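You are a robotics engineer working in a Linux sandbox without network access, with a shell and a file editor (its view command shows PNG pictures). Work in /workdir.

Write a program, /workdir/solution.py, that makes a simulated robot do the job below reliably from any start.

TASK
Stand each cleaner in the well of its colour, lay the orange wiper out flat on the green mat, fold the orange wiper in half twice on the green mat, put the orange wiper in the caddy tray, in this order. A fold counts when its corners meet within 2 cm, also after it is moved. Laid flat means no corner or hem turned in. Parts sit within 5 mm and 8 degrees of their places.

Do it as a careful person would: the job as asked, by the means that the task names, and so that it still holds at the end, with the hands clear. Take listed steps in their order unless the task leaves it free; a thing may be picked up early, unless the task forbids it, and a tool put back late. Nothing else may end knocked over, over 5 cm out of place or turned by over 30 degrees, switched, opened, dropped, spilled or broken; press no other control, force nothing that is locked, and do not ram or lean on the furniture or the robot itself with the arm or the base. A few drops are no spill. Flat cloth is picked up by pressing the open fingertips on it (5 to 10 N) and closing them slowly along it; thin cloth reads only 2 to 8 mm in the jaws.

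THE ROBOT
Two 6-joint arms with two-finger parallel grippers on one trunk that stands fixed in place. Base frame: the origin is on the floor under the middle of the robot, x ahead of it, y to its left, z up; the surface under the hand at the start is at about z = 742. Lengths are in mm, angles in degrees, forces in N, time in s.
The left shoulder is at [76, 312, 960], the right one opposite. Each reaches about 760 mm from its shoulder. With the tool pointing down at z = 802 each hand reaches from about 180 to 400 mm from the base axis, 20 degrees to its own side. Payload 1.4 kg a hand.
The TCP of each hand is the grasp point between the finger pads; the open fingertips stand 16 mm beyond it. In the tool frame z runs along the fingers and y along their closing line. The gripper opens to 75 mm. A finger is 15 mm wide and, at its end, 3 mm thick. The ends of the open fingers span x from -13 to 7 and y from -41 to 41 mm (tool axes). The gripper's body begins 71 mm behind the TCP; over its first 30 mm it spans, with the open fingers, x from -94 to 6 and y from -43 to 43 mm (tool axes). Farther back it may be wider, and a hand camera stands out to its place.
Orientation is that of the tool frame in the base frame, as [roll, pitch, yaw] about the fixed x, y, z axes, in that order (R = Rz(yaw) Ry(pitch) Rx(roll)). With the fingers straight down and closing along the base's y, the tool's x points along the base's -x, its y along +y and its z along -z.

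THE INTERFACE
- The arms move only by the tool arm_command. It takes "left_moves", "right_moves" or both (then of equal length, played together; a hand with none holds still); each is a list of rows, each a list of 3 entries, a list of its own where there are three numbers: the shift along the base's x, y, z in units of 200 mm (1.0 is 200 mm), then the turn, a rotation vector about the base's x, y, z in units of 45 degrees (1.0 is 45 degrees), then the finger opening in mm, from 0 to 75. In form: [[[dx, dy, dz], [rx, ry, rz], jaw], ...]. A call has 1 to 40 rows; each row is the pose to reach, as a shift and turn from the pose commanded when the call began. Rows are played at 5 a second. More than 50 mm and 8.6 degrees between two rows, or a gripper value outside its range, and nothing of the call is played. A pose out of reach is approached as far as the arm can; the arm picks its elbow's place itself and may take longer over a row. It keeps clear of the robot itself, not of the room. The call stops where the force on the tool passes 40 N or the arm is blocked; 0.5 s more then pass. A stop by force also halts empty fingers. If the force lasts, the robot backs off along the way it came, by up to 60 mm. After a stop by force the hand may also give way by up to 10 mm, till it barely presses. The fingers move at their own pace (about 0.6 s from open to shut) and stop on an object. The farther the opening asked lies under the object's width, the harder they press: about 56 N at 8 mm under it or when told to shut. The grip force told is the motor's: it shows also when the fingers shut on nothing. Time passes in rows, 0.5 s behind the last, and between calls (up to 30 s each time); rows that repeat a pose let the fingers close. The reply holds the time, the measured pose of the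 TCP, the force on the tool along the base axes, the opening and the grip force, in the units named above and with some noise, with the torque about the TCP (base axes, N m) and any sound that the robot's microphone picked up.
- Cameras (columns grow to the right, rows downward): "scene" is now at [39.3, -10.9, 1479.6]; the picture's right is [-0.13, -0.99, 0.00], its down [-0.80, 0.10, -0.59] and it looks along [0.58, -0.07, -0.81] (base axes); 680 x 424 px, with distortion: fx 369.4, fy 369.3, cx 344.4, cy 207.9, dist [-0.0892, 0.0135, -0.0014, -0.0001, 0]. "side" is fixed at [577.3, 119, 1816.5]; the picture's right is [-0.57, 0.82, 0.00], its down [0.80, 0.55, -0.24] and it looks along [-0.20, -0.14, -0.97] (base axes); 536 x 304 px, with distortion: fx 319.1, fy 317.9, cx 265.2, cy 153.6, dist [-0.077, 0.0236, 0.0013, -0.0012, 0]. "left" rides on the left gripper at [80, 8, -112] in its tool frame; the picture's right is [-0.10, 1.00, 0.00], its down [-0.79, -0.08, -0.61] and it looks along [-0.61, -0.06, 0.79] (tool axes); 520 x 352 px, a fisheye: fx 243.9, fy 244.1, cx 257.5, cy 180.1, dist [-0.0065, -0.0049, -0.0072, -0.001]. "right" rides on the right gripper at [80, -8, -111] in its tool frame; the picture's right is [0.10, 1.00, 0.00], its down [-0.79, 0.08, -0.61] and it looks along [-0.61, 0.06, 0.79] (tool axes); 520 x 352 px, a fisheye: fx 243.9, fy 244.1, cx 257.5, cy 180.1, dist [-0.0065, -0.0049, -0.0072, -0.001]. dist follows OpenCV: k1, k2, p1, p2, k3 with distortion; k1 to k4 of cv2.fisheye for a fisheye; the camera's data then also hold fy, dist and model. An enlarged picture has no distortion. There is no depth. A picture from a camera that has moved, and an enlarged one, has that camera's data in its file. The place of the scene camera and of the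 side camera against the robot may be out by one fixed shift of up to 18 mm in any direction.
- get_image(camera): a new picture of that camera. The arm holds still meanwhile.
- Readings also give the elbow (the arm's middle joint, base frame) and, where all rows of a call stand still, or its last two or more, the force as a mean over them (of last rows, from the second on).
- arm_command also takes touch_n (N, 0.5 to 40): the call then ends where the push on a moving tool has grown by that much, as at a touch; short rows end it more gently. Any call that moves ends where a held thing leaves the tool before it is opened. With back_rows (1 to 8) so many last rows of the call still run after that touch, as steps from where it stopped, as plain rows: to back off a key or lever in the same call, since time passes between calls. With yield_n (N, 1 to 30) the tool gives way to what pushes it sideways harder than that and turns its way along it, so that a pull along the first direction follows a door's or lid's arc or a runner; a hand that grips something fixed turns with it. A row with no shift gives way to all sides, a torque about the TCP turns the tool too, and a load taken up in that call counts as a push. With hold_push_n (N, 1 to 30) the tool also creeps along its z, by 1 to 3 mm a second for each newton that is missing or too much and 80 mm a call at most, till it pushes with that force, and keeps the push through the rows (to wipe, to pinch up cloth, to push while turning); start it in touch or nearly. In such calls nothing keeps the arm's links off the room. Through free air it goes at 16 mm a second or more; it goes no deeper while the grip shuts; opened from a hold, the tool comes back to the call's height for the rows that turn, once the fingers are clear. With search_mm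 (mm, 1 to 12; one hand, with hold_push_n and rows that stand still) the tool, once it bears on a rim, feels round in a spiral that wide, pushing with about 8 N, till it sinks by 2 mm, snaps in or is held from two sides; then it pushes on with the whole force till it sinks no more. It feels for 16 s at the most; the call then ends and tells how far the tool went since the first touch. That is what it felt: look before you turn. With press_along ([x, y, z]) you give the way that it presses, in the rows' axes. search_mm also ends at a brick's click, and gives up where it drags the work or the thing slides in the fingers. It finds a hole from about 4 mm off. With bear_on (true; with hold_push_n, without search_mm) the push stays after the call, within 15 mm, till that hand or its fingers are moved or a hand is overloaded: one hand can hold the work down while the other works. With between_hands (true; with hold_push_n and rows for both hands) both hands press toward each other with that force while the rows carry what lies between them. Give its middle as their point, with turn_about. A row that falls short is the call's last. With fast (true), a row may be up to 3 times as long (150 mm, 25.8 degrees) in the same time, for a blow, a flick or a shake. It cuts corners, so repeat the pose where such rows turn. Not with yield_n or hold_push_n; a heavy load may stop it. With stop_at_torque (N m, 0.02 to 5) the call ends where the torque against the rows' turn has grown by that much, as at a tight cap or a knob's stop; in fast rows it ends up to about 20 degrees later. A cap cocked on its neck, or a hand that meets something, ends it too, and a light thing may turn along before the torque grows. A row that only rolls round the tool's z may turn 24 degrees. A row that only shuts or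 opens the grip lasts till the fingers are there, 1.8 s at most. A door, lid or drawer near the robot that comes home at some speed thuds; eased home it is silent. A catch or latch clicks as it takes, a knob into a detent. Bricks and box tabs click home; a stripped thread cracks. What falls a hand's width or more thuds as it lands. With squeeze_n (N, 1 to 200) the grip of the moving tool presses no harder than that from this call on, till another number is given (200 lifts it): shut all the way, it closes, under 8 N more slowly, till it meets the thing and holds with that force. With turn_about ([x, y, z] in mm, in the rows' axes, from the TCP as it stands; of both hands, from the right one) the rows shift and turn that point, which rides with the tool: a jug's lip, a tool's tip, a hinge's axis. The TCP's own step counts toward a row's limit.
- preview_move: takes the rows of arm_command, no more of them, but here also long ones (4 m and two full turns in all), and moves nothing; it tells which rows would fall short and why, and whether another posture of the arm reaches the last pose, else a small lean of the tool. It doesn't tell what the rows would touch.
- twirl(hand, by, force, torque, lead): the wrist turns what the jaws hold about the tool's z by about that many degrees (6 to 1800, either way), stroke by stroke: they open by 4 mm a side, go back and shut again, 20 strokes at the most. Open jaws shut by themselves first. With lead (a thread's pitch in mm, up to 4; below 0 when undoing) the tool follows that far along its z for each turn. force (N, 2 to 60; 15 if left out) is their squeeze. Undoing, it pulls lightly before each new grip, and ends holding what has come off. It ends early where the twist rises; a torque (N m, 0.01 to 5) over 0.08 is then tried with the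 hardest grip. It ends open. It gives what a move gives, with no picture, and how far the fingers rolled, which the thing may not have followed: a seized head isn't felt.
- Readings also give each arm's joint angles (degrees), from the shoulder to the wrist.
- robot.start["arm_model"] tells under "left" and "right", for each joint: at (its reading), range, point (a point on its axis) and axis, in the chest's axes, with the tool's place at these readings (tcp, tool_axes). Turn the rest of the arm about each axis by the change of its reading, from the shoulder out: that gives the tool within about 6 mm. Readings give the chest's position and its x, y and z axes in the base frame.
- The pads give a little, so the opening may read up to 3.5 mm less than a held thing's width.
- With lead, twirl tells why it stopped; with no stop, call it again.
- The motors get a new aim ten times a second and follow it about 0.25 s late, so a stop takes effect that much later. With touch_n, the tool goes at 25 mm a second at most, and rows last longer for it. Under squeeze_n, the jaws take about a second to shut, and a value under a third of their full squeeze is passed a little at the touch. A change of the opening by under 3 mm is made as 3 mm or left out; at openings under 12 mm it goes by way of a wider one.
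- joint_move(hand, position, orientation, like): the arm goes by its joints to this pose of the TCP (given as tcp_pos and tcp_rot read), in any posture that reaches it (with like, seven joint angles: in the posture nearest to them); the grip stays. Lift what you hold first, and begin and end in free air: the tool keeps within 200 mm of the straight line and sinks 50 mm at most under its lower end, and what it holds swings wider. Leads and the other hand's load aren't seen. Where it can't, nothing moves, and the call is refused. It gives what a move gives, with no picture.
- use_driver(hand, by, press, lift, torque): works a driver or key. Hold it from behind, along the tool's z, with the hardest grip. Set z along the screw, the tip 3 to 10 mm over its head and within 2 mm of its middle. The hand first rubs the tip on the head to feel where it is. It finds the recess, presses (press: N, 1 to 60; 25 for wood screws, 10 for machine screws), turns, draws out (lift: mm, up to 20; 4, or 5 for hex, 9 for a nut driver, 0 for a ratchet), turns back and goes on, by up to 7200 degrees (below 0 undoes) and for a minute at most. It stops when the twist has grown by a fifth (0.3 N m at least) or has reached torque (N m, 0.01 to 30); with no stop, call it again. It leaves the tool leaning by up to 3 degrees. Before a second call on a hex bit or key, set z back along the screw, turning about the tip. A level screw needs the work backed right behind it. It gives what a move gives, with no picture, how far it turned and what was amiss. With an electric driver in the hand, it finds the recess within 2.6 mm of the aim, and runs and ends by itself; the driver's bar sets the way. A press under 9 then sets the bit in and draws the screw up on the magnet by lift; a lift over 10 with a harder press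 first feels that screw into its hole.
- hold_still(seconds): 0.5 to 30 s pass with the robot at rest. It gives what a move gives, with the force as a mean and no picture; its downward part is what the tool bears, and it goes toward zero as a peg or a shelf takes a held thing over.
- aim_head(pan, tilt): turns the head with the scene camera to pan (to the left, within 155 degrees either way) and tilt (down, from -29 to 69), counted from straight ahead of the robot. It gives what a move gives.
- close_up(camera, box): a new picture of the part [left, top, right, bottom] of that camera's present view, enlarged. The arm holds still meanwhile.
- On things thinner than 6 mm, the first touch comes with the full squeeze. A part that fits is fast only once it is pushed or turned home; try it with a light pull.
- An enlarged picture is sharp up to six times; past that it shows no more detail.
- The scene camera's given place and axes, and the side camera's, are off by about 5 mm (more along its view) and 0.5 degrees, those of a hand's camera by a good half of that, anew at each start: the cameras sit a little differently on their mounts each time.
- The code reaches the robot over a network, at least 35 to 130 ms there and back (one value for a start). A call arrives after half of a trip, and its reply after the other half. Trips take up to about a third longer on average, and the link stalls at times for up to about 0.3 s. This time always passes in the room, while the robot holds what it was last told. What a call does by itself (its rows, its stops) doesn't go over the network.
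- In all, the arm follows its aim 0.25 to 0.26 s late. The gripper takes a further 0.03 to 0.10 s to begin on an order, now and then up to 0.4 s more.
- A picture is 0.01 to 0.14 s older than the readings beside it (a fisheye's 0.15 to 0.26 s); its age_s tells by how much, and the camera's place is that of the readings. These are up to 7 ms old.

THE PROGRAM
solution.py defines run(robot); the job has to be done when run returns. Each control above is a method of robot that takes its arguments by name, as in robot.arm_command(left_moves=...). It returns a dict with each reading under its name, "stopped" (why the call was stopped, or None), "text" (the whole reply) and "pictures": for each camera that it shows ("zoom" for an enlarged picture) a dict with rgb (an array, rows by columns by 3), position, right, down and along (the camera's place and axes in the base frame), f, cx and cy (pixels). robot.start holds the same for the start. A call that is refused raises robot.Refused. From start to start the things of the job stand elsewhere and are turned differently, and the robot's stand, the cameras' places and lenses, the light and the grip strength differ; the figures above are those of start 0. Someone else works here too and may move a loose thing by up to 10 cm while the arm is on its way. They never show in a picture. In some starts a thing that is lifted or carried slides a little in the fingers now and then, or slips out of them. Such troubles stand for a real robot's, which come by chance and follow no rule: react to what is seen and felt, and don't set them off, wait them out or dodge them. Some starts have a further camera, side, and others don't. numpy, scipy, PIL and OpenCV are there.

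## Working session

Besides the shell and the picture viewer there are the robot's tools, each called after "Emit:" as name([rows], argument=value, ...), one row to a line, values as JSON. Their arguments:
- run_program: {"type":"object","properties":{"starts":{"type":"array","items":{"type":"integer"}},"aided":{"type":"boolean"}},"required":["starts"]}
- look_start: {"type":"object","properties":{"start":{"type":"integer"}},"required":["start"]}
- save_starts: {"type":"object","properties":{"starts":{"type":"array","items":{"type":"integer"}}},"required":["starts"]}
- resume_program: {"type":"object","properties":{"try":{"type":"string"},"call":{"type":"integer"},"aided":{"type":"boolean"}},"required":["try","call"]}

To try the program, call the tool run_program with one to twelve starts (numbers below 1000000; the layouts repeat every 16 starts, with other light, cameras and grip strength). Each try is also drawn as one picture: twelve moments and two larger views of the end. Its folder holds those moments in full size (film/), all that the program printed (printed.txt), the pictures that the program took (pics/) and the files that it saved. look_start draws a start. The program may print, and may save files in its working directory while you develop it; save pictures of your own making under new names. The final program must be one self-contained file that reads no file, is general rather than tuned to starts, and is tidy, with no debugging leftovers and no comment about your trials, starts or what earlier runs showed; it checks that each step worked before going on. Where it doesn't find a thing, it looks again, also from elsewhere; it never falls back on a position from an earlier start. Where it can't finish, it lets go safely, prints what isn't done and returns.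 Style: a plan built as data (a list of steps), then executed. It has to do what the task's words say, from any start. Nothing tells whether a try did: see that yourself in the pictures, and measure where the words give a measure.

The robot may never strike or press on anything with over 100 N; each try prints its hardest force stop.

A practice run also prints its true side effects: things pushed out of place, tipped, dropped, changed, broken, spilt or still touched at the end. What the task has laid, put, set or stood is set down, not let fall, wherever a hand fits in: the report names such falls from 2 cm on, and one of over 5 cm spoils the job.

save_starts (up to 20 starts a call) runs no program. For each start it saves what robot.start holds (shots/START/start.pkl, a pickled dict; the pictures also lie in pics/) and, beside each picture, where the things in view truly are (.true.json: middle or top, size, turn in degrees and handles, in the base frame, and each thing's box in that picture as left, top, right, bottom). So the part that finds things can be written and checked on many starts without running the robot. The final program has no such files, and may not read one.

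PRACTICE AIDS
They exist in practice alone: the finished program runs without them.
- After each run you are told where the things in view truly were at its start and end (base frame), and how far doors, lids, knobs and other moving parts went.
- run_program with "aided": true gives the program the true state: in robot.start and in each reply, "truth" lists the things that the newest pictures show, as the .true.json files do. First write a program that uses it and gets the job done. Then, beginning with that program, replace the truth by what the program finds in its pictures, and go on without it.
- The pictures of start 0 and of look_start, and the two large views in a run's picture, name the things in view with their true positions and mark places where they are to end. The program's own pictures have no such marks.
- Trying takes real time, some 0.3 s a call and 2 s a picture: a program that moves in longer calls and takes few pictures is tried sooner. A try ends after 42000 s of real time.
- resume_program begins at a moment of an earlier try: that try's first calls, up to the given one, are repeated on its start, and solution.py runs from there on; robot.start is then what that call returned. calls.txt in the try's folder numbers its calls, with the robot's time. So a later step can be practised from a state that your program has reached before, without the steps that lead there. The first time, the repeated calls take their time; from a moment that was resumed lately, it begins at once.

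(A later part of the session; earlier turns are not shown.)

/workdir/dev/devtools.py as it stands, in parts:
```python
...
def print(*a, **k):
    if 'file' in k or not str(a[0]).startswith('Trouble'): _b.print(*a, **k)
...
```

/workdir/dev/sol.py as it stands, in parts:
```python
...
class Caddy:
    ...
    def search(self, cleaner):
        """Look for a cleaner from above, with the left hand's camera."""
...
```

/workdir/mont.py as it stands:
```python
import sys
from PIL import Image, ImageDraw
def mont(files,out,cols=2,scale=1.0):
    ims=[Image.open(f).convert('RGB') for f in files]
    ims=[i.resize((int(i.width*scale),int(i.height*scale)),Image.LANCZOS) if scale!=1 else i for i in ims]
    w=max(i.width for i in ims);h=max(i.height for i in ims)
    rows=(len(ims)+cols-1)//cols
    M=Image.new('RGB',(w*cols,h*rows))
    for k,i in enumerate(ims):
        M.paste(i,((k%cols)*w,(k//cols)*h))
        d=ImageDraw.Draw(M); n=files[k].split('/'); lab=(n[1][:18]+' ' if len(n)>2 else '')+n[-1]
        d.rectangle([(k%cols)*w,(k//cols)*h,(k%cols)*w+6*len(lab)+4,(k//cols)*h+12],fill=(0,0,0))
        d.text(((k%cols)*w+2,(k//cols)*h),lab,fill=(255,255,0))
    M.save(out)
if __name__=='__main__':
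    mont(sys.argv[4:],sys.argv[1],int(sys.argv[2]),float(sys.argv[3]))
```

```bash
cd /workdir; ls; ls runs | tail -15; cat src/80_fold.py src/90_plan.py
```

```text
build.sh
dev
mont.py
old
pics
runs
shots
solution.py
src
start0
v
113_start217
114_start217
115_start215
116_start220
116_start221
116_start222
116_start223
116_start224
116_start225
116_start226
116_start227
116_start228
116_start229
116_start230
116_start231


class Folder(Spreader):
    """Folding the flat wiper and putting it in the tray."""

    def __init__(self, bench):
        super().__init__(bench)
        self.aims = {"left": 0.0, "right": 0.0}
        self.lean, self.open_corner = 0.0, None

    def overhang(self, hand, ahead):
        """How much farther the wiper's edge runs ahead of the fingers that hold it than back from them."""
        picture = self.rig.look(hand)
        cloth = ndimage.binary_opening(wiper_in(picture), iterations=3)
        points = picture.places(np.argwhere(cloth)[:, ::-1], MAT_Z + 3) - self.rig.tip(hand)[:2]
        spans = np.sort(points[(abs(points @ leftward(ahead)) < 45) & (length(points) < 172)] @ ahead)
        if len(spans) < 200:
            raise Trouble(f"the {hand} hand's camera does not show the wiper")
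        LOG('overhang', hand, spans[[4, -5]], spans[[4, -5]].sum()); SHOT(picture, 'over', extra=dict(place=self.rig.tip(hand), inward=-SIDE[hand] * leftward(ahead)))  #dev
        return spans[4] + spans[-5] - 3  # the far hem is curled up, and so looks farther

    def take_middles(self, edges):
        """Pinch the side edges in their middles; a hand that misses aims better the next time."""
        ahead = leftward(unit(edges["right"] - edges["left"]))
        self.laid = False
        for depth in (9, 13, 17):
            if self.pinch(self.stances({
                    hand: Hold(edge + self.aims[hand] * ahead - depth * SIDE[hand] * leftward(ahead),
                               heading(ahead) - 90 * SIDE[hand], 3, 49, period=360, roll=-0.2 * (hand == "right"))
                    for hand, edge in edges.items() if not self.holds([hand])})):
                break
        if not self.holds():
            raise Trouble("the fingers have missed the wiper")
        overhangs = {hand: self.overhang(hand, ahead) for hand in HANDS}
        self.aims = {hand: np.clip(self.aims[hand] + 0.18 * np.clip(overhangs[hand], -25, 25), -8, 8) for hand in HANDS}
        LOG('AIMS', self.aims)  #dev
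        if max(map(abs, overhangs.values())) > 14:
            raise Trouble("the fingers have missed the middle of the wiper")

    def fold_once(self):
        """Lift the wiper along its middle, so that its halves hang side by side, and draw it down onto the mat.

        The right hand keeps its end of the crease for the next fold."""
        rig, corners, y = self.rig, self.outline().quad(0), self.bench.mat[1]
        # It is mostly the far hem that is curled and so looks short.
        self.take_middles({hand: near + (0.15 * length(far - near) + 0.35 * WIPER_SIZE) * unit(far - near)
                           for hand, (near, far) in (("left", corners[:1:-1]), ("right", corners[:2]))})
        gap, run = length(rig.tip("left") - rig.tip("right")), np.clip(self.bench.tray[0][0] - 245, 52, 70)
        leans = {hand: lean_of(rig.pose(hand)) for hand in HANDS}

        def leg(ahead, height, tilt=0):
            return {hand: Pose(vec(333 + ahead, np.clip(-200, y - 25, y + 12) + SIDE[hand] * gap / 2, MAT_Z + height),
                               turn([0, tilt, 0]) @ tool(-90 * SIDE[hand], leans[hand])) for hand in HANDS}

        self.lead([{hand: Pose(at_height(rig.tip(hand), MAT_Z + 160), rig.pose(hand).rot) for hand in HANDS},
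                   leg(-125, 160), leg(-125, 138)], 22, self.HEM)
        rig.wait(0.6)
        JAWS(self, 'hang')  #dev
        if not self.holds():
            raise Trouble("the wiper has slipped out of the fingers")
        self.lead([leg(-92, 115), leg(-43, 79, 8), leg(21, 27, 25), leg(run, 17, 25)], 22, self.HEM)
        JAWS(self, 'laid')  #dev
        self.last_held, self.lean = [rig.tip(hand)[:2] for hand in HANDS], leans["right"]
        self.leave_crease("left")

    def leave_crease(self, hand):
        tip, rot = self.rig.tip(hand), self.rig.pose(hand).rot
        self.rig.stand({hand: [15, 30]})
        self.lead([{hand: Pose(tip + shift, rot)} for shift in ([22, 0, 9], [30, 0, 53])], 20)
        self.bench.park(hand)

    def fold_again(self):
        """Lead the right end of the crease, low and on a half circle, to its left end: the fold rolls along behind it."""
        rig, corner, (goal, start) = self.rig, self.outline().quad(0)[3], self.last_held
        centre, radius, left = (goal + start) / 2, length(goal - start) / 2, unit(goal - start)

        def leg(swing, reach, height, tilt=-25):
            azimuth = heading(left) - swing
            return {"right": Pose(at_height(centre - reach * radius * toward(azimuth), MAT_Z + height),
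                                  turn(vec(tilt * toward(azimuth), 0)) @ tool(azimuth, self.lean))}

        self.lead([leg(4, 1, 40, 5), leg(15, 0.97, 48, -15)] + [leg(swing, 0.95, 40) for swing in range(30, 151, 15)]
                  + [leg(160, 0.98, 32), leg(169, 1, 22)], 16, (0, 1, 0))
        if not self.holds(["right"]):
            raise Trouble("the wiper has slipped out of the fingers")
        TAG('swung')  #dev
        # The upper corners still stand out over the hem. They move to the left as much as the crease moves ahead.
        offsets = (self.outline().points - corner) @ np.array([leftward(left), left]).T
        offsets = offsets[offsets[:, 0] > offsets[:, 0].max() - 12]
        short, long = np.clip(offsets[np.argmax(offsets.sum(axis=1))], (0, -65), (55, -5)) + [3, -6]
        LOG('short', short, 'long', long); HAND('right')  #dev
        end = shifted(rig.pose("right"), -vec((long + 1.06 * short) * left + short * leftward(left), 0))
        rig.settle({"right": self.bench.aloft("right", tip_of(end), end.rot)})
        VIEW(self, 'laid'); HAND('right')  #dev
        self.leave_crease("right")
        self.open_corner = corner

    def press_corners(self):
        """Press the four corners down on each other, so that a curled one stays closer to the rest."""
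        TAG('unpressed')  #dev
        shape = self.outline()
        tip = shape[shape.ends(0)[3]]
        for shift in ((5, -7), (-3, 1)):
            self.hover(self.stances({"left": Hold(tip + shift, 0, 60, 10)}), 32)
            self.press(["left"], 5, 14)
            HAND('left', f'pressed {tip + shift}')  #dev
            self.raise_hands(["left"], 40)
        self.bench.park("left")

    def lip(self, hand):
        """The end of the hand's lower finger."""
        pose = self.rig.pose(hand)
        return pose.pos + pose.rot @ vec(0, SIDE[hand] * self.rig.width(hand) / 2, 16)

    @staticmethod
    def scoop(hand, place, height, way, roll=55, opening=30):
        """The pose that puts the lip over a place, with the hand rolled so that its fingers point one way."""
        rot = turn(vec(-roll * leftward(way), 0)) @ tool(heading(way) + 90 * SIDE[hand], 0)
        return Pose(at_height(place, MAT_Z + height) - rot @ vec(0, SIDE[hand] * opening / 2, 16), rot)

    def is_half(self):
        shape = self.outline()
        corners = shape.quad(0)
        sides, cuts = length(np.roll(corners, -1, axis=0) - corners), length(shape.nearest(corners) - corners)
        LOG('half?', sides, cuts)  #dev
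        return (self.holds(["right"]) and 0.45 < shape.share < 0.53
                and all(abs(sides - [150, 294, 147, 298]) < [11, 16, 10, 9]) and all(cuts[[0, 3]] < [12, 18]))

    def is_quarter(self):
        shape = self.outline()
        corners = shape.quad(0)
        sides, cuts = length(np.roll(corners, -1, axis=0) - corners), length(shape.nearest(corners) - corners)
        LOG('quarter?', sides, cuts, self.open_corner is not None and corners[3] - self.open_corner)  #dev
        return (self.open_corner is not None and length(corners[3] - self.open_corner) < 18
                and 0.22 < shape.share < 0.27 and abs(sides - 148).max() < 14 and cuts[3] < 11)

    def is_stowed(self):
        (tray, yaw), rig = self.bench.tray, self.rig
        picture = rig.look_at("scene", at_height(tray + 190 * toward(yaw + vec(45, 135, 225, 315)), FLOOR_Z))
        points = picture.places(outline(largest(wiper_in(picture))), FLOOR_Z + 20)
        SHOT(picture, 'tray', extra=dict(mat=self.bench.mat, border=points, tray=self.bench.tray)); DIST('== tray 0.0', self.bench)  #dev
        return len(points) > 40 and abs((points - tray) @ toward(yaw + vec(0, 90)).T).max() < 104

    def gather(self, edge, inward):
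        """Slip the right hand's lip under the round crease, and shut the fingers on it."""
        rig, hand = self.rig, "right"
        self.bench.travel({hand: self.scoop(hand, edge - 16 * inward, 28, inward)}, {hand: 36})
        rig.settle({hand: self.scoop(hand, edge - 10 * inward, 12, inward, opening=36)})
        self.press([hand], 3)
        floor = self.lip(hand)[2] - 2.4
        self.slide({hand: edge + 11 * inward + (rig.tip(hand) - self.lip(hand))[:2]}, 3)
        jaws = [30, 24, 18, 13, 0, 0]
        track = [self.scoop(hand, edge + depth * inward, floor - MAT_Z + height, inward, opening=jaw)
                 for depth, height, jaw in zip((12, 13, 13, 13, 13, 13), (3, 4, 5, 6, 7, 7), jaws)]
        rig.play({hand: list(map(rig.arms[hand].told, track))}, {hand: jaws})
        rig.move({hand: self.scoop(hand, edge + 8 * inward, 14, inward, 15, 0)}, 10)

    def stow(self):
        """Take the folded wiper by its last crease, swing it round and draw it over the rim into the tray."""
        rig, shape = self.rig, self.outline()
        corners = shape.quad(0)
        way = leftward(unit(corners[0] - corners[1]))
        self.gather(shape.nearest(corners[:2].mean(axis=0)), -way)
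        PEEK(self, 'taken', 'right')  #dev
        if not self.holds(["right"]):
            raise Trouble("the fingers have missed the crease")
        (tray, yaw), rot = self.bench.tray, rig.pose("right").rot
        across, grip = toward(yaw + 90), rig.tip("right")[:2]
        pivot = grip + max(grip[1] - self.bench.mat[1] - 58, -100) * way + 12 * leftward(way)
        legs = [(pivot + 113 * toward(heading(way) + swivel - 6), 16, min(swivel, 165)) for swivel in range(0, 193, 24)]
        legs += [(tray + left * across + near * leftward(across), height, 165)
                 for left, near, height in ((-135, 9, 40), (-35, 9, 48), (22, 6, 28), (53, 4, 14))]
        for place, height, swivel in legs:
            self.lead([{"right": Pose(at_height(place, MAT_Z + height), turn(swivel * UP) @ rot)}], 16)
            if height == 48: VIEW(self, 'tow', pivot + [0, 70 + 3 * height]); JAWS(self, 'tow'); HAND('right')  #dev
        rig.stand({"right": [14, 26]})
        self.raise_hands(["right"], 50)
        self.bench.park("right")


# ----------------------------------------------------------------- the plan

# A step is done when its check holds. Its actions are tried so many times at most, and recover follows any trouble.
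Step = namedtuple("Step", "name actions check tries recover")


def plan(rig):
    bench = Bench(rig)
    caddy, wiper = Caddy(bench), Folder(bench)
    return [
        Step("find the green mat", [bench.find_mat], lambda: bench.mat is not None, 3, bench.stand_back),
        Step("find the caddy", [caddy.survey], lambda: caddy.row is not None, 3, bench.stand_back),
        Step("true up the arms", [bench.true_arms], lambda: not bench.untrue, 4, bench.stand_back),
        Step("stand each cleaner in the well of its colour", [caddy.fill], caddy.is_full, 12, bench.stand_back),
        Step("lay the wiper out flat on the mat", [wiper.spread], wiper.is_flat, 32, wiper.let_go),
        Step("fold the wiper in half", [wiper.fold_once], wiper.is_half, 20, wiper.let_go),
        Step("fold the wiper in half again", [wiper.fold_again, wiper.press_corners], wiper.is_quarter, 12, wiper.let_go),
        Step("put the wiper in the tray", [caddy.is_full, wiper.stow], wiper.is_stowed, 8, wiper.let_go),
    ]


def attempt(action):
    """Run an action; tell whether it went without trouble and did not answer no."""
    try:
        return action() in (None, True)
    except Trouble as trouble:
        print(f"Trouble: {trouble}.")
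        LOG('TROUBLE', trouble); [HAND(h, 'trouble') for h in HANDS]; SHOT(_DEV['rig'].look('scene'), 'trouble'); TAG('trouble')  #dev
        return False


def execute(steps):
    """Work through the steps, always going on behind the last one whose check holds; tell which are left undone."""
    tries, now = [0] * len(steps), 0
    while now < len(steps) and tries[now] < steps[now].tries:
        tries[now] += 1
        BEGIN(steps[now])  #dev
        if all(map(attempt, [*steps[now].actions, steps[now].check])):
            now += 1
        else:
            attempt(steps[now].recover)
            now = next((k + 1 for k in range(now, -1, -1) if attempt(steps[k].check)), 0)
    return steps[now:]


def run(robot):
    for step in execute(plan(Rig(robot))):
        print(f"Not done: {step.name}.")
```

```bash
cd /workdir; ls runs/116_start226 runs/116_start226/my | tail -60; tail -30 runs/116_start226/dev.log | cut -c1-260
```

```text
035_foot.jpg
035_foot.pkl
036_foot.jpg
036_foot.pkl
037_foot.jpg
037_foot.pkl
038_survey.jpg
038_survey.pkl
039_look.jpg
039_look.pkl
040_drag.jpg
040_drag.pkl
041_lay.jpg
041_lay.pkl
042_lay.jpg
042_lay.pkl
043_lay.jpg
043_lay.pkl
044_lay.jpg
044_lay.pkl
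045_lay.jpg
045_lay.pkl
046_lay.jpg
046_lay.pkl
047_look.jpg
047_look.pkl
048_look.jpg
048_look.pkl
049_over.jpg
049_over.pkl
050_over.jpg
050_over.pkl
051_half.jpg
051_half.pkl
052_half_zoom0.jpg
052_half_zoom0.pkl
053_half_zoom3.jpg
053_half_zoom3.pkl
054_look.jpg
054_look.pkl
055_swung.jpg
055_swung.pkl
056_laid.jpg
056_laid.pkl
057_unpressed.jpg
057_unpressed.pkl
058_quarter.jpg
058_quarter.pkl
059_quarter_zoom3.jpg
059_quarter_zoom3.pkl
060_survey.jpg
060_survey.pkl
061_look.jpg
061_look.pkl
062_taken.jpg
062_taken.pkl
063_tow.jpg
063_tow.pkl
064_tray.jpg
064_tray.pkl
[337 t632] shut right tip [ 386.8 -362.   744.6] az 92.2 lean -2.4 roll -0.5 F [0.4, 0.8, 11.3] w 2.2 44.5
[337 t632] shut left tip [379.1 -78.2 745. ] az -87.9 lean -0.7 roll 1.5 F [-1.6, 0.8, 9.4] w 2.2 43.6
[338 t633] NIP [2.2, 2.0]
[339 t633] overhang left [-126.3  139.7] 13.4
[340 t633] overhang right [-133.5  131.9] -1.5
[340 t633] AIMS {'left': np.float64(1.8761768377223715), 'right': np.float64(-0.81725257418946)}
[347 t650] == half 0.511 C [[278, -391, 750], [264, -95, 743], [265, -92, 743], [277, -387, 743]] d [296, 3, 295, 8, 299, 292] top 771.0 open 0.51
[349 t650] half? [150.9 302.  147.9 300.8] [ 4.7 14.3  0.7  4.9]
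[350 t650] == look 0.511 C [[278, -391, 750], [264, -95, 743], [265, -92, 743], [277, -387, 743]] d [296, 3, 295, 8, 299, 292] top 771.0 open 0.51
[353 t658] == swung 0.258 C [[248, -116, 745], [263, -95, 744], [265, -91, 743], [244, -132, 743]] d [25, 4, 46, 16, 30, 41] top 777.0 open 0.29
[353 t658] short 15.1 long -30.3
[353 t658]  right tip [ 369.2 -101.   765.5] az -77.3 lean -1.8 roll -24.2 F [-4.6, -1.2, 0.8] w 2.2 44.1
[355 t659] laid C [[264, -89, 749], [264, -95, 744], [265, -91, 743], [259, -104, 748]] d [7, 4, 15, 15, 6, 11] top 776.0 open 0.27
[355 t659]  right tip [385.  -86.2 764.7] az -77.4 lean -1.8 roll -23.8 F [-3.5, -2.1, 0.8] w 2.2 44.0
[359 t666] == unpressed 0.254 C [[264, -89, 749], [264, -95, 744], [265, -91, 743], [259, -104, 748]] d [7, 4, 15, 15, 6, 11] top 763.0 open 0.27
[362 t675] pressed [269.7 -98.3] left tip [268.1 -99.1 746.7] az 0.4 lean -16.0 roll 0.1 F [1.7, 0.2, 6.4] w 10.0 0.0
[367 t683] pressed [261.7 -90.3] left tip [262.  -90.9 745.4] az 0.2 lean -15.3 roll -0.2 F [-0.8, 1.8, 6.6] w 10.0 0.1
[370 t689] == quarter 0.254 C [[264, -89, 748], [263, -95, 744], [265, -91, 743], [259, -104, 748]] d [7, 4, 15, 15, 5, 10] top 763.0 open 0.27
[371 t689] quarter? [146.5 150.4 150.2 150.4] [2.1 1.2 4.2 5.1] [-0.1  3. ]
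[372 t689] survey red [470.7 144.  869. ] None err [ 0.1  1.  -0.5] tilt 0
[372 t689] survey blue [471.1  90.5 844. ] None err [-0.5 -0.5 -1. ] tilt 0
[372 t689] survey green [471.1  43.4 834. ] None err [-0.5  0.4 -1. ] tilt 0
[372 t689] survey yellow [470.5   3.3 854. ] None err [-1.1 -0.7 -1. ] tilt 0
[373 t689] == look 0.254 C [[264, -89, 748], [263, -95, 744], [265, -91, 743], [259, -104, 748]] d [7, 4, 15, 15, 5, 10] top 763.0 open 0.27
[380 t701] taken C [[267, -92, 749], [266, -97, 744], [267, -94, 743], [257, -133, 749]] d [7, 3, 40, 42, 6, 37] top 780.0 open 0.25
[380 t701]  right tip [ 340.5 -221.4  759.7] az 1.4 lean 0.2 roll 17.3 F [2.7, 1.1, -0.5] w 4.1 15.7
[392 t720] tow C [[408, -82, 745], [409, -77, 744], [408, -79, 743], [416, -50, 758]] d [5, 2, 33, 35, 3, 31] top 806.0 open 0.23
[392 t720]  right tip [330.7  42.3 792.4] az 165.5 lean 0.0 roll 17.0 F [-1.6, -4.6, 1.1] w 3.6 13.3
[399 t733] == tray 0.0 C [[418, -4, 751], [418, -1, 746], [417, 0, 745], [422, 28, 753]] d [5, 1, 29, 32, 7, 30] top 768.0 open 0.26
[399 t733] LEFT []
```

```bash
cd /workdir; for s in 220 221 222 223 224 225 227 228 229 230; do echo "--- $s"; grep -E "== quarter|taken C|tow C|== tray" -A0 runs/116_start$s/dev.log | tail -4 | cut -c1-170; grep -A1 "taken C" runs/116_start$s/dev.log | tail -1 | cut -c1-150; done
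```

```text
--- 220
--
[385 t705] tow C [[349, 137, 743], [347, 141, 743], [351, 136, 753], [351, 138, 752]] d [4, 11, 2, 9, 10, 10] top 808.0 open 0.2
--
[392 t718] == tray 0.0 C [[357, 216, 747], [356, 220, 745], [360, 219, 757], [359, 219, 755]] d [4, 12, 2, 8, 10, 10] top 761.0 open 0.25
[373 t686]  right tip [324.6 -54.6 759.7] az 1.6 lean 0.1 roll 17.5 F [0.6, 1.2, 2.6] w 3.5 53.1
--- 221
--
[453 t894] tow C [[343, -43, 745], [344, -50, 750], [347, -47, 751], [343, -44, 743]] d [8, 4, 9, 2, 8, 9] top 804.0 open 0.23
--
[460 t912] == tray 0.0 C [[346, 32, 747], [345, 30, 766], [347, 32, 767], [347, 30, 745]] d [19, 3, 22, 3, 20, 21] top 767.0 open 0.26
[441 t874]  right tip [ 324.9 -181.2  757.9] az 1.4 lean 0.3 roll 16.6 F [3.2, 0.9, -2.1] w 3.4 57.7
--- 222
--
[417 t702] tow C [[397, 82, 744], [401, 85, 744], [403, 86, 743], [391, 84, 748]] d [5, 2, 13, 7, 7, 10] top 805.0 open 0.2
--
[424 t716] == tray 0.0 C [[397, 165, 748], [402, 169, 746], [405, 171, 745], [391, 166, 751]] d [6, 3, 16, 6, 10, 12] top 765.0 open 0.25
[405 t684]  right tip [340.7 -94.1 758.4] az -2.7 lean 0.1 roll 17.5 F [-1.2, 0.7, 3.7] w 3.4 49.9
--- 223
--
[827 t1563] tow C [[399, 17, 743], [405, 34, 757], [399, 14, 744], [396, 18, 745]] d [22, 24, 5, 3, 3, 21] top 807.0 open 0.21
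--
[834 t1580] == tray 0.0 C [[413, 105, 747], [417, 123, 755], [413, 103, 754], [411, 105, 748]] d [20, 20, 6, 2, 7, 20] top 769.0 open 0.26
[815 t1544]  right tip [ 341.5 -157.   758.7] az -1.6 lean -0.5 roll 17.9 F [-0.1, 1.6, 1.8] w 3.5 53.7
--- 224
--
[319 t566] tow C [[379, 29, 743], [374, 32, 743], [389, 30, 752], [387, 30, 750]] d [5, 17, 2, 10, 13, 14] top 806.0 open 0.22
--
[326 t579] == tray 0.0 C [[399, 114, 746], [396, 117, 745], [407, 117, 758], [407, 117, 756]] d [4, 17, 2, 13, 14, 15] top 762.0 open 0.25
[307 t548]  right tip [ 343.8 -144.2  757.9] az 1.6 lean 0.0 roll 17.6 F [-0.5, 1.1, 0.0] w 3.4 56.2
--- 225
--
[481 t926] tow C [[349, -82, 743], [348, -83, 745], [351, -74, 746], [348, -79, 752]] d [2, 9, 8, 9, 8, 8] top 799.0 open 0.22
--
[488 t938] == tray 0.0 C [[344, -13, 745], [342, -13, 746], [345, -5, 749], [343, -9, 756]] d [2, 9, 8, 11, 9, 10] top 766.0 open 0.25
[469 t906]  right tip [ 326.6 -209.   758.3] az 0.8 lean 0.1 roll 17.1 F [1.4, 1.5, -0.3] w 4.2 11.2
--- 227
--
[510 t1028] tow C [[345, -28, 744], [338, -28, 748], [359, -6, 746], [347, -25, 743]] d [8, 30, 22, 3, 26, 10] top 812.0 open 0.22
--
[517 t1041] == tray 0.0 C [[337, 49, 752], [331, 50, 757], [354, 67, 749], [339, 51, 745]] d [7, 29, 22, 7, 24, 14] top 774.0 open 0.26
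[498 t1006]  right tip [ 333.3 -177.7  758.1] az -5.3 lean -0.0 roll 17.7 F [1.0, 2.4, 1.6] w 4.1 21.4
--- 228
--
[315 t520] tow C [[355, -21, 747], [356, -16, 745], [355, -17, 743], [355, -12, 751]] d [5, 2, 9, 9, 5, 7] top 803.0 open 0.21
--
[322 t534] == tray 0.0 C [[351, 60, 751], [352, 65, 748], [352, 65, 745], [352, 69, 752]] d [5, 3, 8, 9, 7, 5] top 762.0 open 0.26
[303 t501]  right tip [ 320.4 -182.1  758.2] az -0.1 lean -0.3 roll 17.1 F [0.0, 1.1, -0.5] w 4.4 13.0
--- 229
--
[609 t1208] tow C [[385, 7, 743], [391, 13, 743], [396, 11, 746], [394, 9, 745]] d [8, 6, 3, 9, 12, 5] top 797.0 open 0.23
--
[616 t1225] == tray 0.0 C [[397, 92, 745], [402, 98, 745], [405, 93, 749], [405, 92, 748]] d [7, 7, 1, 8, 9, 7] top 762.0 open 0.26
[597 t1189]  right tip [ 344.9 -149.9  757.6] az 0.6 lean -0.2 roll 16.4 F [-0.1, 1.1, -0.2] w 3.8 55.4
--- 230
--
[499 t988] tow C [[351, 25, 744], [347, 27, 743], [352, 23, 754], [350, 27, 752]] d [4, 12, 4, 8, 10, 9] top 807.0 open 0.22
--
[506 t1000] == tray 0.0 C [[378, 123, 747], [375, 125, 745], [380, 125, 760], [377, 127, 757]] d [4, 15, 4, 10, 13, 12] top 760.0 open 0.26
[487 t969]  right tip [ 327.5 -149.3  758. ] az 1.3 lean -0.0 roll 17.2 F [0.5, 2.4, -0.1] w 3.8 52.6
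```

```bash
cd /workdir; python mont.py v/m.png 4 0.8 runs/116_start226/my/058_quarter.jpg runs/116_start226/my/062_taken.jpg runs/116_start226/my/063_tow.jpg runs/116_start226/my/064_tray.jpg $(for s in 227 221; do ls runs/116_start$s/my/*_quarter.jpg | tail -1; ls runs/116_start$s/my/*_taken.jpg | tail -1;  ls runs/116_start$s/my/*_tow.jpg | tail -1; ls runs/116_start$s/my/*_tray.jpg | tail -1; done)
```

```text
(no output)
```

View /workdir/v/m.png

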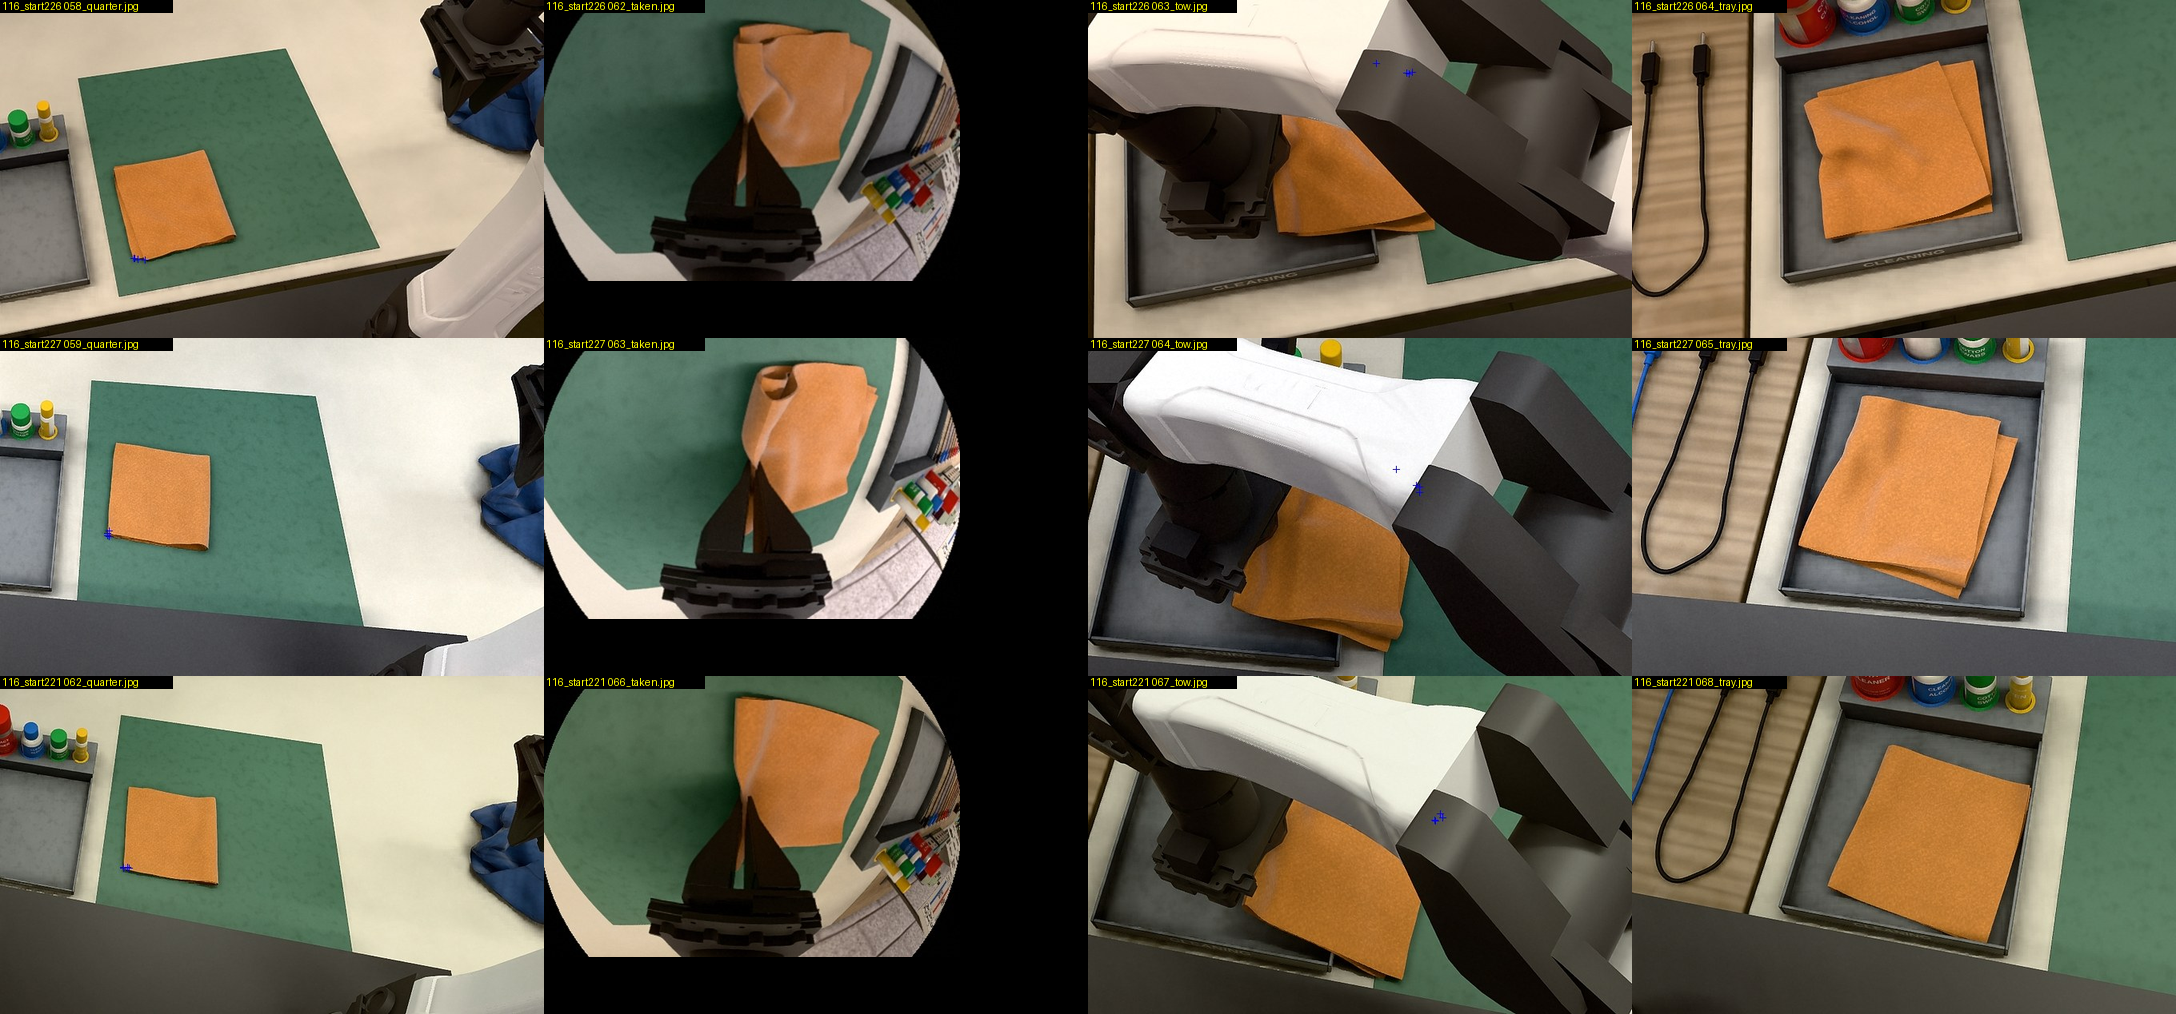

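```bash
cd /workdir/dev; cat > st.py <<'E'
import re,sys,glob,numpy as np
def C(l): return np.array(eval(re.search(r'C (\[\[.*?\]\])',l).group(1)),float)
def D(c): return max(np.linalg.norm(a-b) for a in c for b in c)
def D2(c): return max(np.linalg.norm((a-b)[:2]) for a in c for b in c)
for r in sys.argv[1:]:
  for f in sorted(glob.glob(f'../runs/{r}_start*/dev.log')):
    L=open(f).read().split('\n'); q=None
    for i,l in enumerate(L):
        if '== quarter' in l and ' C ' in l: q=l
        if 'taken C' in l and q:
            tr=[m for m in L[i:] if '== tray' in m and ' C ' in m]
            w=re.search(r'w ([\d.]+) ([\d.]+)',L[i+1]); top=re.search(r'top ([\d.]+)',q).group(1); top2=re.search(r'top ([\d.]+)',l).group(1)
            cq,ct=C(q),C(l)
            mv=np.round((ct-cq)[:,1]).astype(int)
            s=f"{f.split('/')[2]} Q{D(cq):3.0f} G{D(ct):3.0f} T{D(C(tr[0])) if tr else -1:3.0f}/{D2(C(tr[0])) if tr else -1:3.0f} top {top[:3]} {top2[:3]} w {w.group(1) if w else ''} {w.group(2) if w else ''} dy {mv}"
            print(s)
E
python st.py 096 097 098 099 100 101 102 103 104 105 106 107 108 109 110 111 112 113 114 115 116
```

```text
098_start160 Q 20 G 20 T 20/ 18 top 770 781 w 3.5 55.7 dy [ 0 -1 -3  0]
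098_start161 Q 12 G 13 T 17/ 14 top 762 772 w 4.1 37.0 dy [ -6 -12 -11  -8]
098_start163 Q 15 G 16 T 19/ 13 top 764 772 w 3.6 60.0 dy [ -7  -7 -12 -11]
098_start164 Q 18 G 18 T 18/  9 top 763 775 w 3.6 53.5 dy [-10  -7  -5 -10]
098_start164 Q 10 G  9 T  7/  4 top 765 771 w 3.8 54.1 dy [-12  -4  -5 -10]
098_start165 Q 13 G 13 T 11/  8 top 763 771 w 3.7 54.8 dy [ 0 -1 -4 -3]
098_start166 Q 26 G 28 T 35/ 26 top 768 772 w 3.6 53.4 dy [ 0  0 -2 -5]
098_start168 Q 25 G 28 T 30/ 19 top 766 779 w 3.5 56.3 dy [ -1 -10  -9  -2]
098_start169 Q 14 G 13 T 12/  4 top 768 771 w 4.6 11.3 dy [ 0  0 -4  0]
098_start170 Q  9 G  8 T 13/ 11 top 762 775 w 3.6 49.9 dy [-14 -10 -10 -14]
098_start171 Q 14 G 12 T 17/ 12 top 762 774 w 3.8 12.6 dy [-1 -2 -7 -9]
099_start172 Q 20 G 38 T 25/ 22 top 766 788 w 3.4 22.2 dy [ -5 -27  -8  -6]
099_start173 Q 15 G 13 T 12/ 10 top 762 771 w 3.8 41.7 dy [ -1   0 -11  -7]
099_start174 Q 15 G 16 T 13/ 12 top 763 784 w 3.6 18.6 dy [ -9  -5  -2 -14]
099_start175 Q 14 G 19 T 11/ 10 top 759 774 w 3.4 53.7 dy [-1  0 -1 -7]
099_start177 Q 20 G 19 T 14/  4 top 763 772 w 3.7 57.7 dy [  0  -8 -13   0]
099_start179 Q 17 G 19 T 15/ 10 top 759 772 w 4.8 17.9 dy [ -2  -1 -11  -3]
099_start180 Q 15 G 17 T 11/  8 top 762 770 w 3.5 53.8 dy [-14  -2  -4  -6]
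099_start181 Q 10 G  7 T  8/  3 top 759 771 w 3.7 55.1 dy [ -5  -4 -13  -7]
099_start182 Q 12 G 10 T  9/  4 top 759 773 w 3.5 53.5 dy [ -9  -7 -16 -10]
100_start185 Q 24 G 23 T 21/ 21 top 764 779 w 3.5 53.7 dy [-13  -5 -14 -13]
100_start187 Q 18 G 16 T 13/  4 top 765 775 w 3.2 49.9 dy [-5  0 -1  1]
100_start188 Q  8 G  8 T  8/  6 top 767 777 w 3.5 53.5 dy [-12  -8  -7  -6]
100_start189 Q 17 G 16 T 11/  5 top 761 771 w 3.6 58.4 dy [-8  0 -1 -1]
100_start191 Q  9 G 10 T 11/  9 top 761 778 w 5.7 9.9 dy [ -6  -7  -9 -10]
100_start193 Q 11 G 11 T  9/  3 top 764 774 w 3.2 58.3 dy [ 0  0 -9  0]
102_start196 Q 13 G 13 T 12/ 10 top 764 780 w 3.5 53.3 dy [-11  -7  -7 -11]
102_start197 Q 17 G 22 T 17/  6 top 760 773 w 5.6 9.4 dy [ -9 -11 -14 -15]
102_start198 Q 12 G 15 T 13/ 12 top 772 776 w 7.7 44.8 dy [ -5 -10  -7  -5]
102_start202 Q 10 G 12 T 10/  8 top 757 773 w 3.7 50.3 dy [-5 -6 -7 -7]
102_start203 Q 12 G 12 T 17/ 16 top 764 774 w 3.7 50.0 dy [ -9  -9 -15 -15]
102_start204 Q 20 G 22 T 18/ 13 top 765 780 w 3.5 53.4 dy [-3 -6 -4 -3]
102_start205 Q 12 G  9 T  7/  4 top 758 769 w 5.3 14.6 dy [ -5  -2 -11  -6]
102_start206 Q 19 G 19 T 21/ 10 top 762 777 w 3.5 50.6 dy [-1 -3 -3 -4]
102_start207 Q 13 G 10 T  9/  7 top 760 772 w 3.5 54.0 dy [ -8  -5 -16 -10]
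107_start208 Q 11 G 11 T  9/  6 top 761 777 w 5.0 13.1 dy [-10 -10 -12 -13]
107_start209 Q  9 G 15 T  9/  4 top 763 767 w 3.8 58.3 dy [ -5  -6 -15  -3]
107_start210 Q 17 G 12 T 12/  9 top 765 775 w 3.2 53.8 dy [-4 -1  0 -5]
107_start211 Q 16 G 18 T 13/ 10 top 764 772 w 7.4 23.6 dy [ -8 -13  -9  -8]
107_start212 Q 17 G 19 T 17/ 16 top 762 775 w 3.7 54.2 dy [ -9  -8  -7 -10]
107_start213 Q 17 G 18 T 11/  8 top 759 773 w 5.0 38.2 dy [ -1   0 -17  -5]
107_start214 Q 17 G 17 T 14/  4 top 771 776 w 3.6 53.3 dy [-6 -1 -1 -1]
107_start215 Q 29 G 28 T 24/  7 top 771 780 w 3.9 50.9 dy [-17 -15 -15 -19]
107_start217 Q 37 G 30 T 32/ 30 top 767 777 w 5.1 14.0 dy [-11 -11 -11   0]
107_start218 Q 13 G 10 T  9/  3 top 763 770 w 3.8 50.6 dy [-6  0  0  0]
107_start219 Q 28 G 29 T 21/ 11 top 765 773 w 3.3 50.6 dy [ 0  0  2 -6]
116_start220 Q 14 G 15 T 13/  4 top 761 772 w 3.5 53.1 dy [-5 -1 -8 -6]
116_start221 Q 15 G 13 T 22/  3 top 762 770 w 3.4 57.7 dy [ -3  -6 -12  -3]
116_start222 Q 12 G  8 T 16/ 15 top 762 777 w 3.4 49.9 dy [-7 -2 -2 -7]
116_start223 Q  8 G 29 T 20/ 20 top 764 780 w 3.5 53.7 dy [ -3 -25  -3  -3]
116_start224 Q 18 G 19 T 17/ 11 top 762 772 w 3.4 56.2 dy [ 0  0 -8 -4]
116_start225 Q 20 G 13 T 12/  9 top 760 770 w 4.2 11.2 dy [  0  -1   0 -10]
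116_start226 Q 16 G 42 T 32/ 32 top 763 780 w 4.1 15.7 dy [ -3  -2  -3 -29]
116_start227 Q 10 G 34 T 30/ 29 top 767 791 w 4.1 21.4 dy [  0  -1 -25   0]
116_start228 Q 12 G 12 T  9/  9 top 764 776 w 4.4 13.0 dy [-7 -4 -4 -7]
116_start229 Q 13 G 16 T  9/  8 top 758 769 w 3.8 55.4 dy [-2  0 -9 -3]
116_start230 Q 18 G 19 T 16/  5 top 761 773 w 3.8 52.6 dy [ -3  -1 -11  -7]
```

```bash
cd /workdir/dev; cat qerr.py; python qerr.py 116 | cut -c1-220; cat expQ.py
```

```text
import sys, re, glob, numpy as np, ast
for r in sys.argv[1:]:
    for f in sorted(glob.glob(f'../runs/{r}_start*/dev.log')):
        name = f.split('/')[2].replace('_start', '/'); line = None; order = None; got = False
        for l in open(f):
            m = re.search(r'== (unpressed|quarter|tray) [\d.]+ C (\[\[.*?\]\])', l)
            if m:
                c = np.array(ast.literal_eval(m.group(2)))
                d = max(np.linalg.norm(a - b) for a in c for b in c)
                if m.group(1) == 'quarter' and line and ' U' in line and ' Q' not in line:
                    line += f" Q{d:2.0f} " + ' '.join(','.join(map(str, p)) for p in (c[order] - c[order[0]])[1:]).ljust(26)
                elif m.group(1) != 'tray':
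                    if line: print(line)
                    order = np.argsort(c[:, 2], kind='stable'); got = False
                    line = f"{name} {m.group(1)[0].upper()}{d:2.0f} " + ' '.join(','.join(map(str, p)) for p in (c[order] - c[order[0]])[1:]).ljust(26)
                elif line and ' T' not in line:
                    line += f" T{d:2.0f} " + ' '.join(','.join(map(str, p)) for p in ((c[order] - c[order[0]]) * [-1, -1, 1])[1:])
            m = re.search(r'quarter\? \[(.*?)\] \[(.*?)\] \[(.*?)\]', l)
            if m and line and not got:
                got = True; s, cu, o = (np.array(g.split(), float) for g in m.groups())
                line += f" s {s.round().astype(int)} c {cu[3]:2.0f} o {o[0]:3.0f},{o[1]:3.0f}"
        if line: print(line)
116/220 U15 0,7,2 -6,-2,9 -9,3,11      Q14 -2,8,2 -6,-2,7 -11,1,9     s [145 149 157 148] c  4 o  -0,  0 T13 -1,4,2 -3,1,10 -4,1,12
116/221 U14 -2,-2,1 -6,7,8 -6,7,10     Q15 -1,-2,1 -5,7,9 -5,8,11     s [144 151 150 147] c  4 o   2,  8 T22 1,-2,2 2,0,21 0,-2,22
116/222 U12 2,1,2 3,11,3 4,6,5         Q12 1,2,1 3,11,2 3,7,5         s [145 147 153 150] c  5 o   4, 10 T16 3,2,1 8,6,3 14,5,6
116/223 U14 3,-4,1 -3,1,12 -1,-5,13    Q 8 2,-2,1 -3,2,5 -1,-4,7      s [146 150 146 149] c  2 o   6,  5 T20 2,0,1 0,2,7 -4,-18,8
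116/224 U23 6,-5,0 -5,-4,15 -7,2,17    Q18 6,-5,0 -9,-2,7 -8,3,8      s [150 154 158 149] c  1 o   1,  3 T17 3,-3,-1 -8,-3,10 -8,-3,12
116/225 U18 -1,2,1 -6,-9,8 -5,9,10     Q20 -1,3,1 -6,-9,5 -5,11,8     s [154 151 149 145] c  2 o   8,  7 T12 2,0,1 -1,-8,4 1,-4,11
116/226 U16 -1,-4,1 -6,-13,5 -1,2,6    Q16 -2,-4,1 -6,-13,5 -1,2,5    s [146 150 150 150] c  5 o  -0,  3 T32 -1,1,1 -5,-28,8 -1,4,6
116/227 U13 0,2,6 7,1,10 2,3,12        Q10 0,2,5 6,1,8 2,3,9          s [147 149 154 141] c  3 o   4,  6 T30 2,2,7 8,1,12 -15,-16,4
116/228 U13 -3,-3,4 -5,7,8 -9,-4,8     Q12 -3,-3,3 -5,7,5 -9,-4,5     s [143 149 155 150] c  3 o   3,  7 T 9 0,0,3 1,5,6 0,-4,7
116/229 U14 -6,-10,0 -12,-5,5 -12,-1,6 Q13 -6,-10,0 -12,-5,2 -12,-1,2 s [141 150 152 149] c  2 o  -1,  6 T 9 -5,-6,0 -8,0,3 -8,-1,4
116/230 U19 6,-3,0 -1,-2,9 -6,4,13     Q18 6,-3,0 -1,-1,9 -7,4,11     s [147 154 158 147] c  3 o  -1,  4 T16 3,-2,-2 1,-4,10 -2,-2,13
116/231 U40 -2,-1,1 -12,-37,3 -12,-6,29 Q43 -2,-2,1 -7,-41,1 -16,-2,18 s [145 176 183 138] c  9 o -19, -0

def REL(w, tag):
    w.outline(); c = TC(w.bench); o = _DEV.setdefault('ord', np.argsort(c[:, 2], kind='stable'))
    LOG('>', tag, round(max(length(a - b) for a in c for b in c)), (c[o] - c[o[0]])[1:].round().astype(int).tolist(), c[o[-1]].round())

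def run2(robot):
    rig, bench, _ = restore(robot, f'/workdir/runs/107_start{START}'); w = Folder(bench)
    REL(w, 'begin')
    def side():
        corner = w.outline().quad(0)[3]; hand, az, lean, back = 'left', -100, 25, 60
        bench.travel({hand: bench.aloft(hand, at_height(corner - back * toward(az) + [15, 0], MAT_Z + 35), tool(az, lean), opening=75)}, {hand: 75}); rig.wait(0.5)
        ZOOM(w, 'corner', hand, corner + [10, -10]); bench.park(hand)
    side()
    for inset, az in ((8, -45), (1, 45), (-3, 45)):
        corner = TC(bench)[_DEV['ord'][-1], :2]
        st = w.stances({'left': Hold(corner + [inset, -inset], az, 15, 10)})
        w.hover(st, 32); w.press(['left'], 5, 14)
        REL(w, 'pressing'); HAND('left')
        w.raise_hands(['left'], 50); bench.park('left'); REL(w, f'pressed {inset}')
    side()
```

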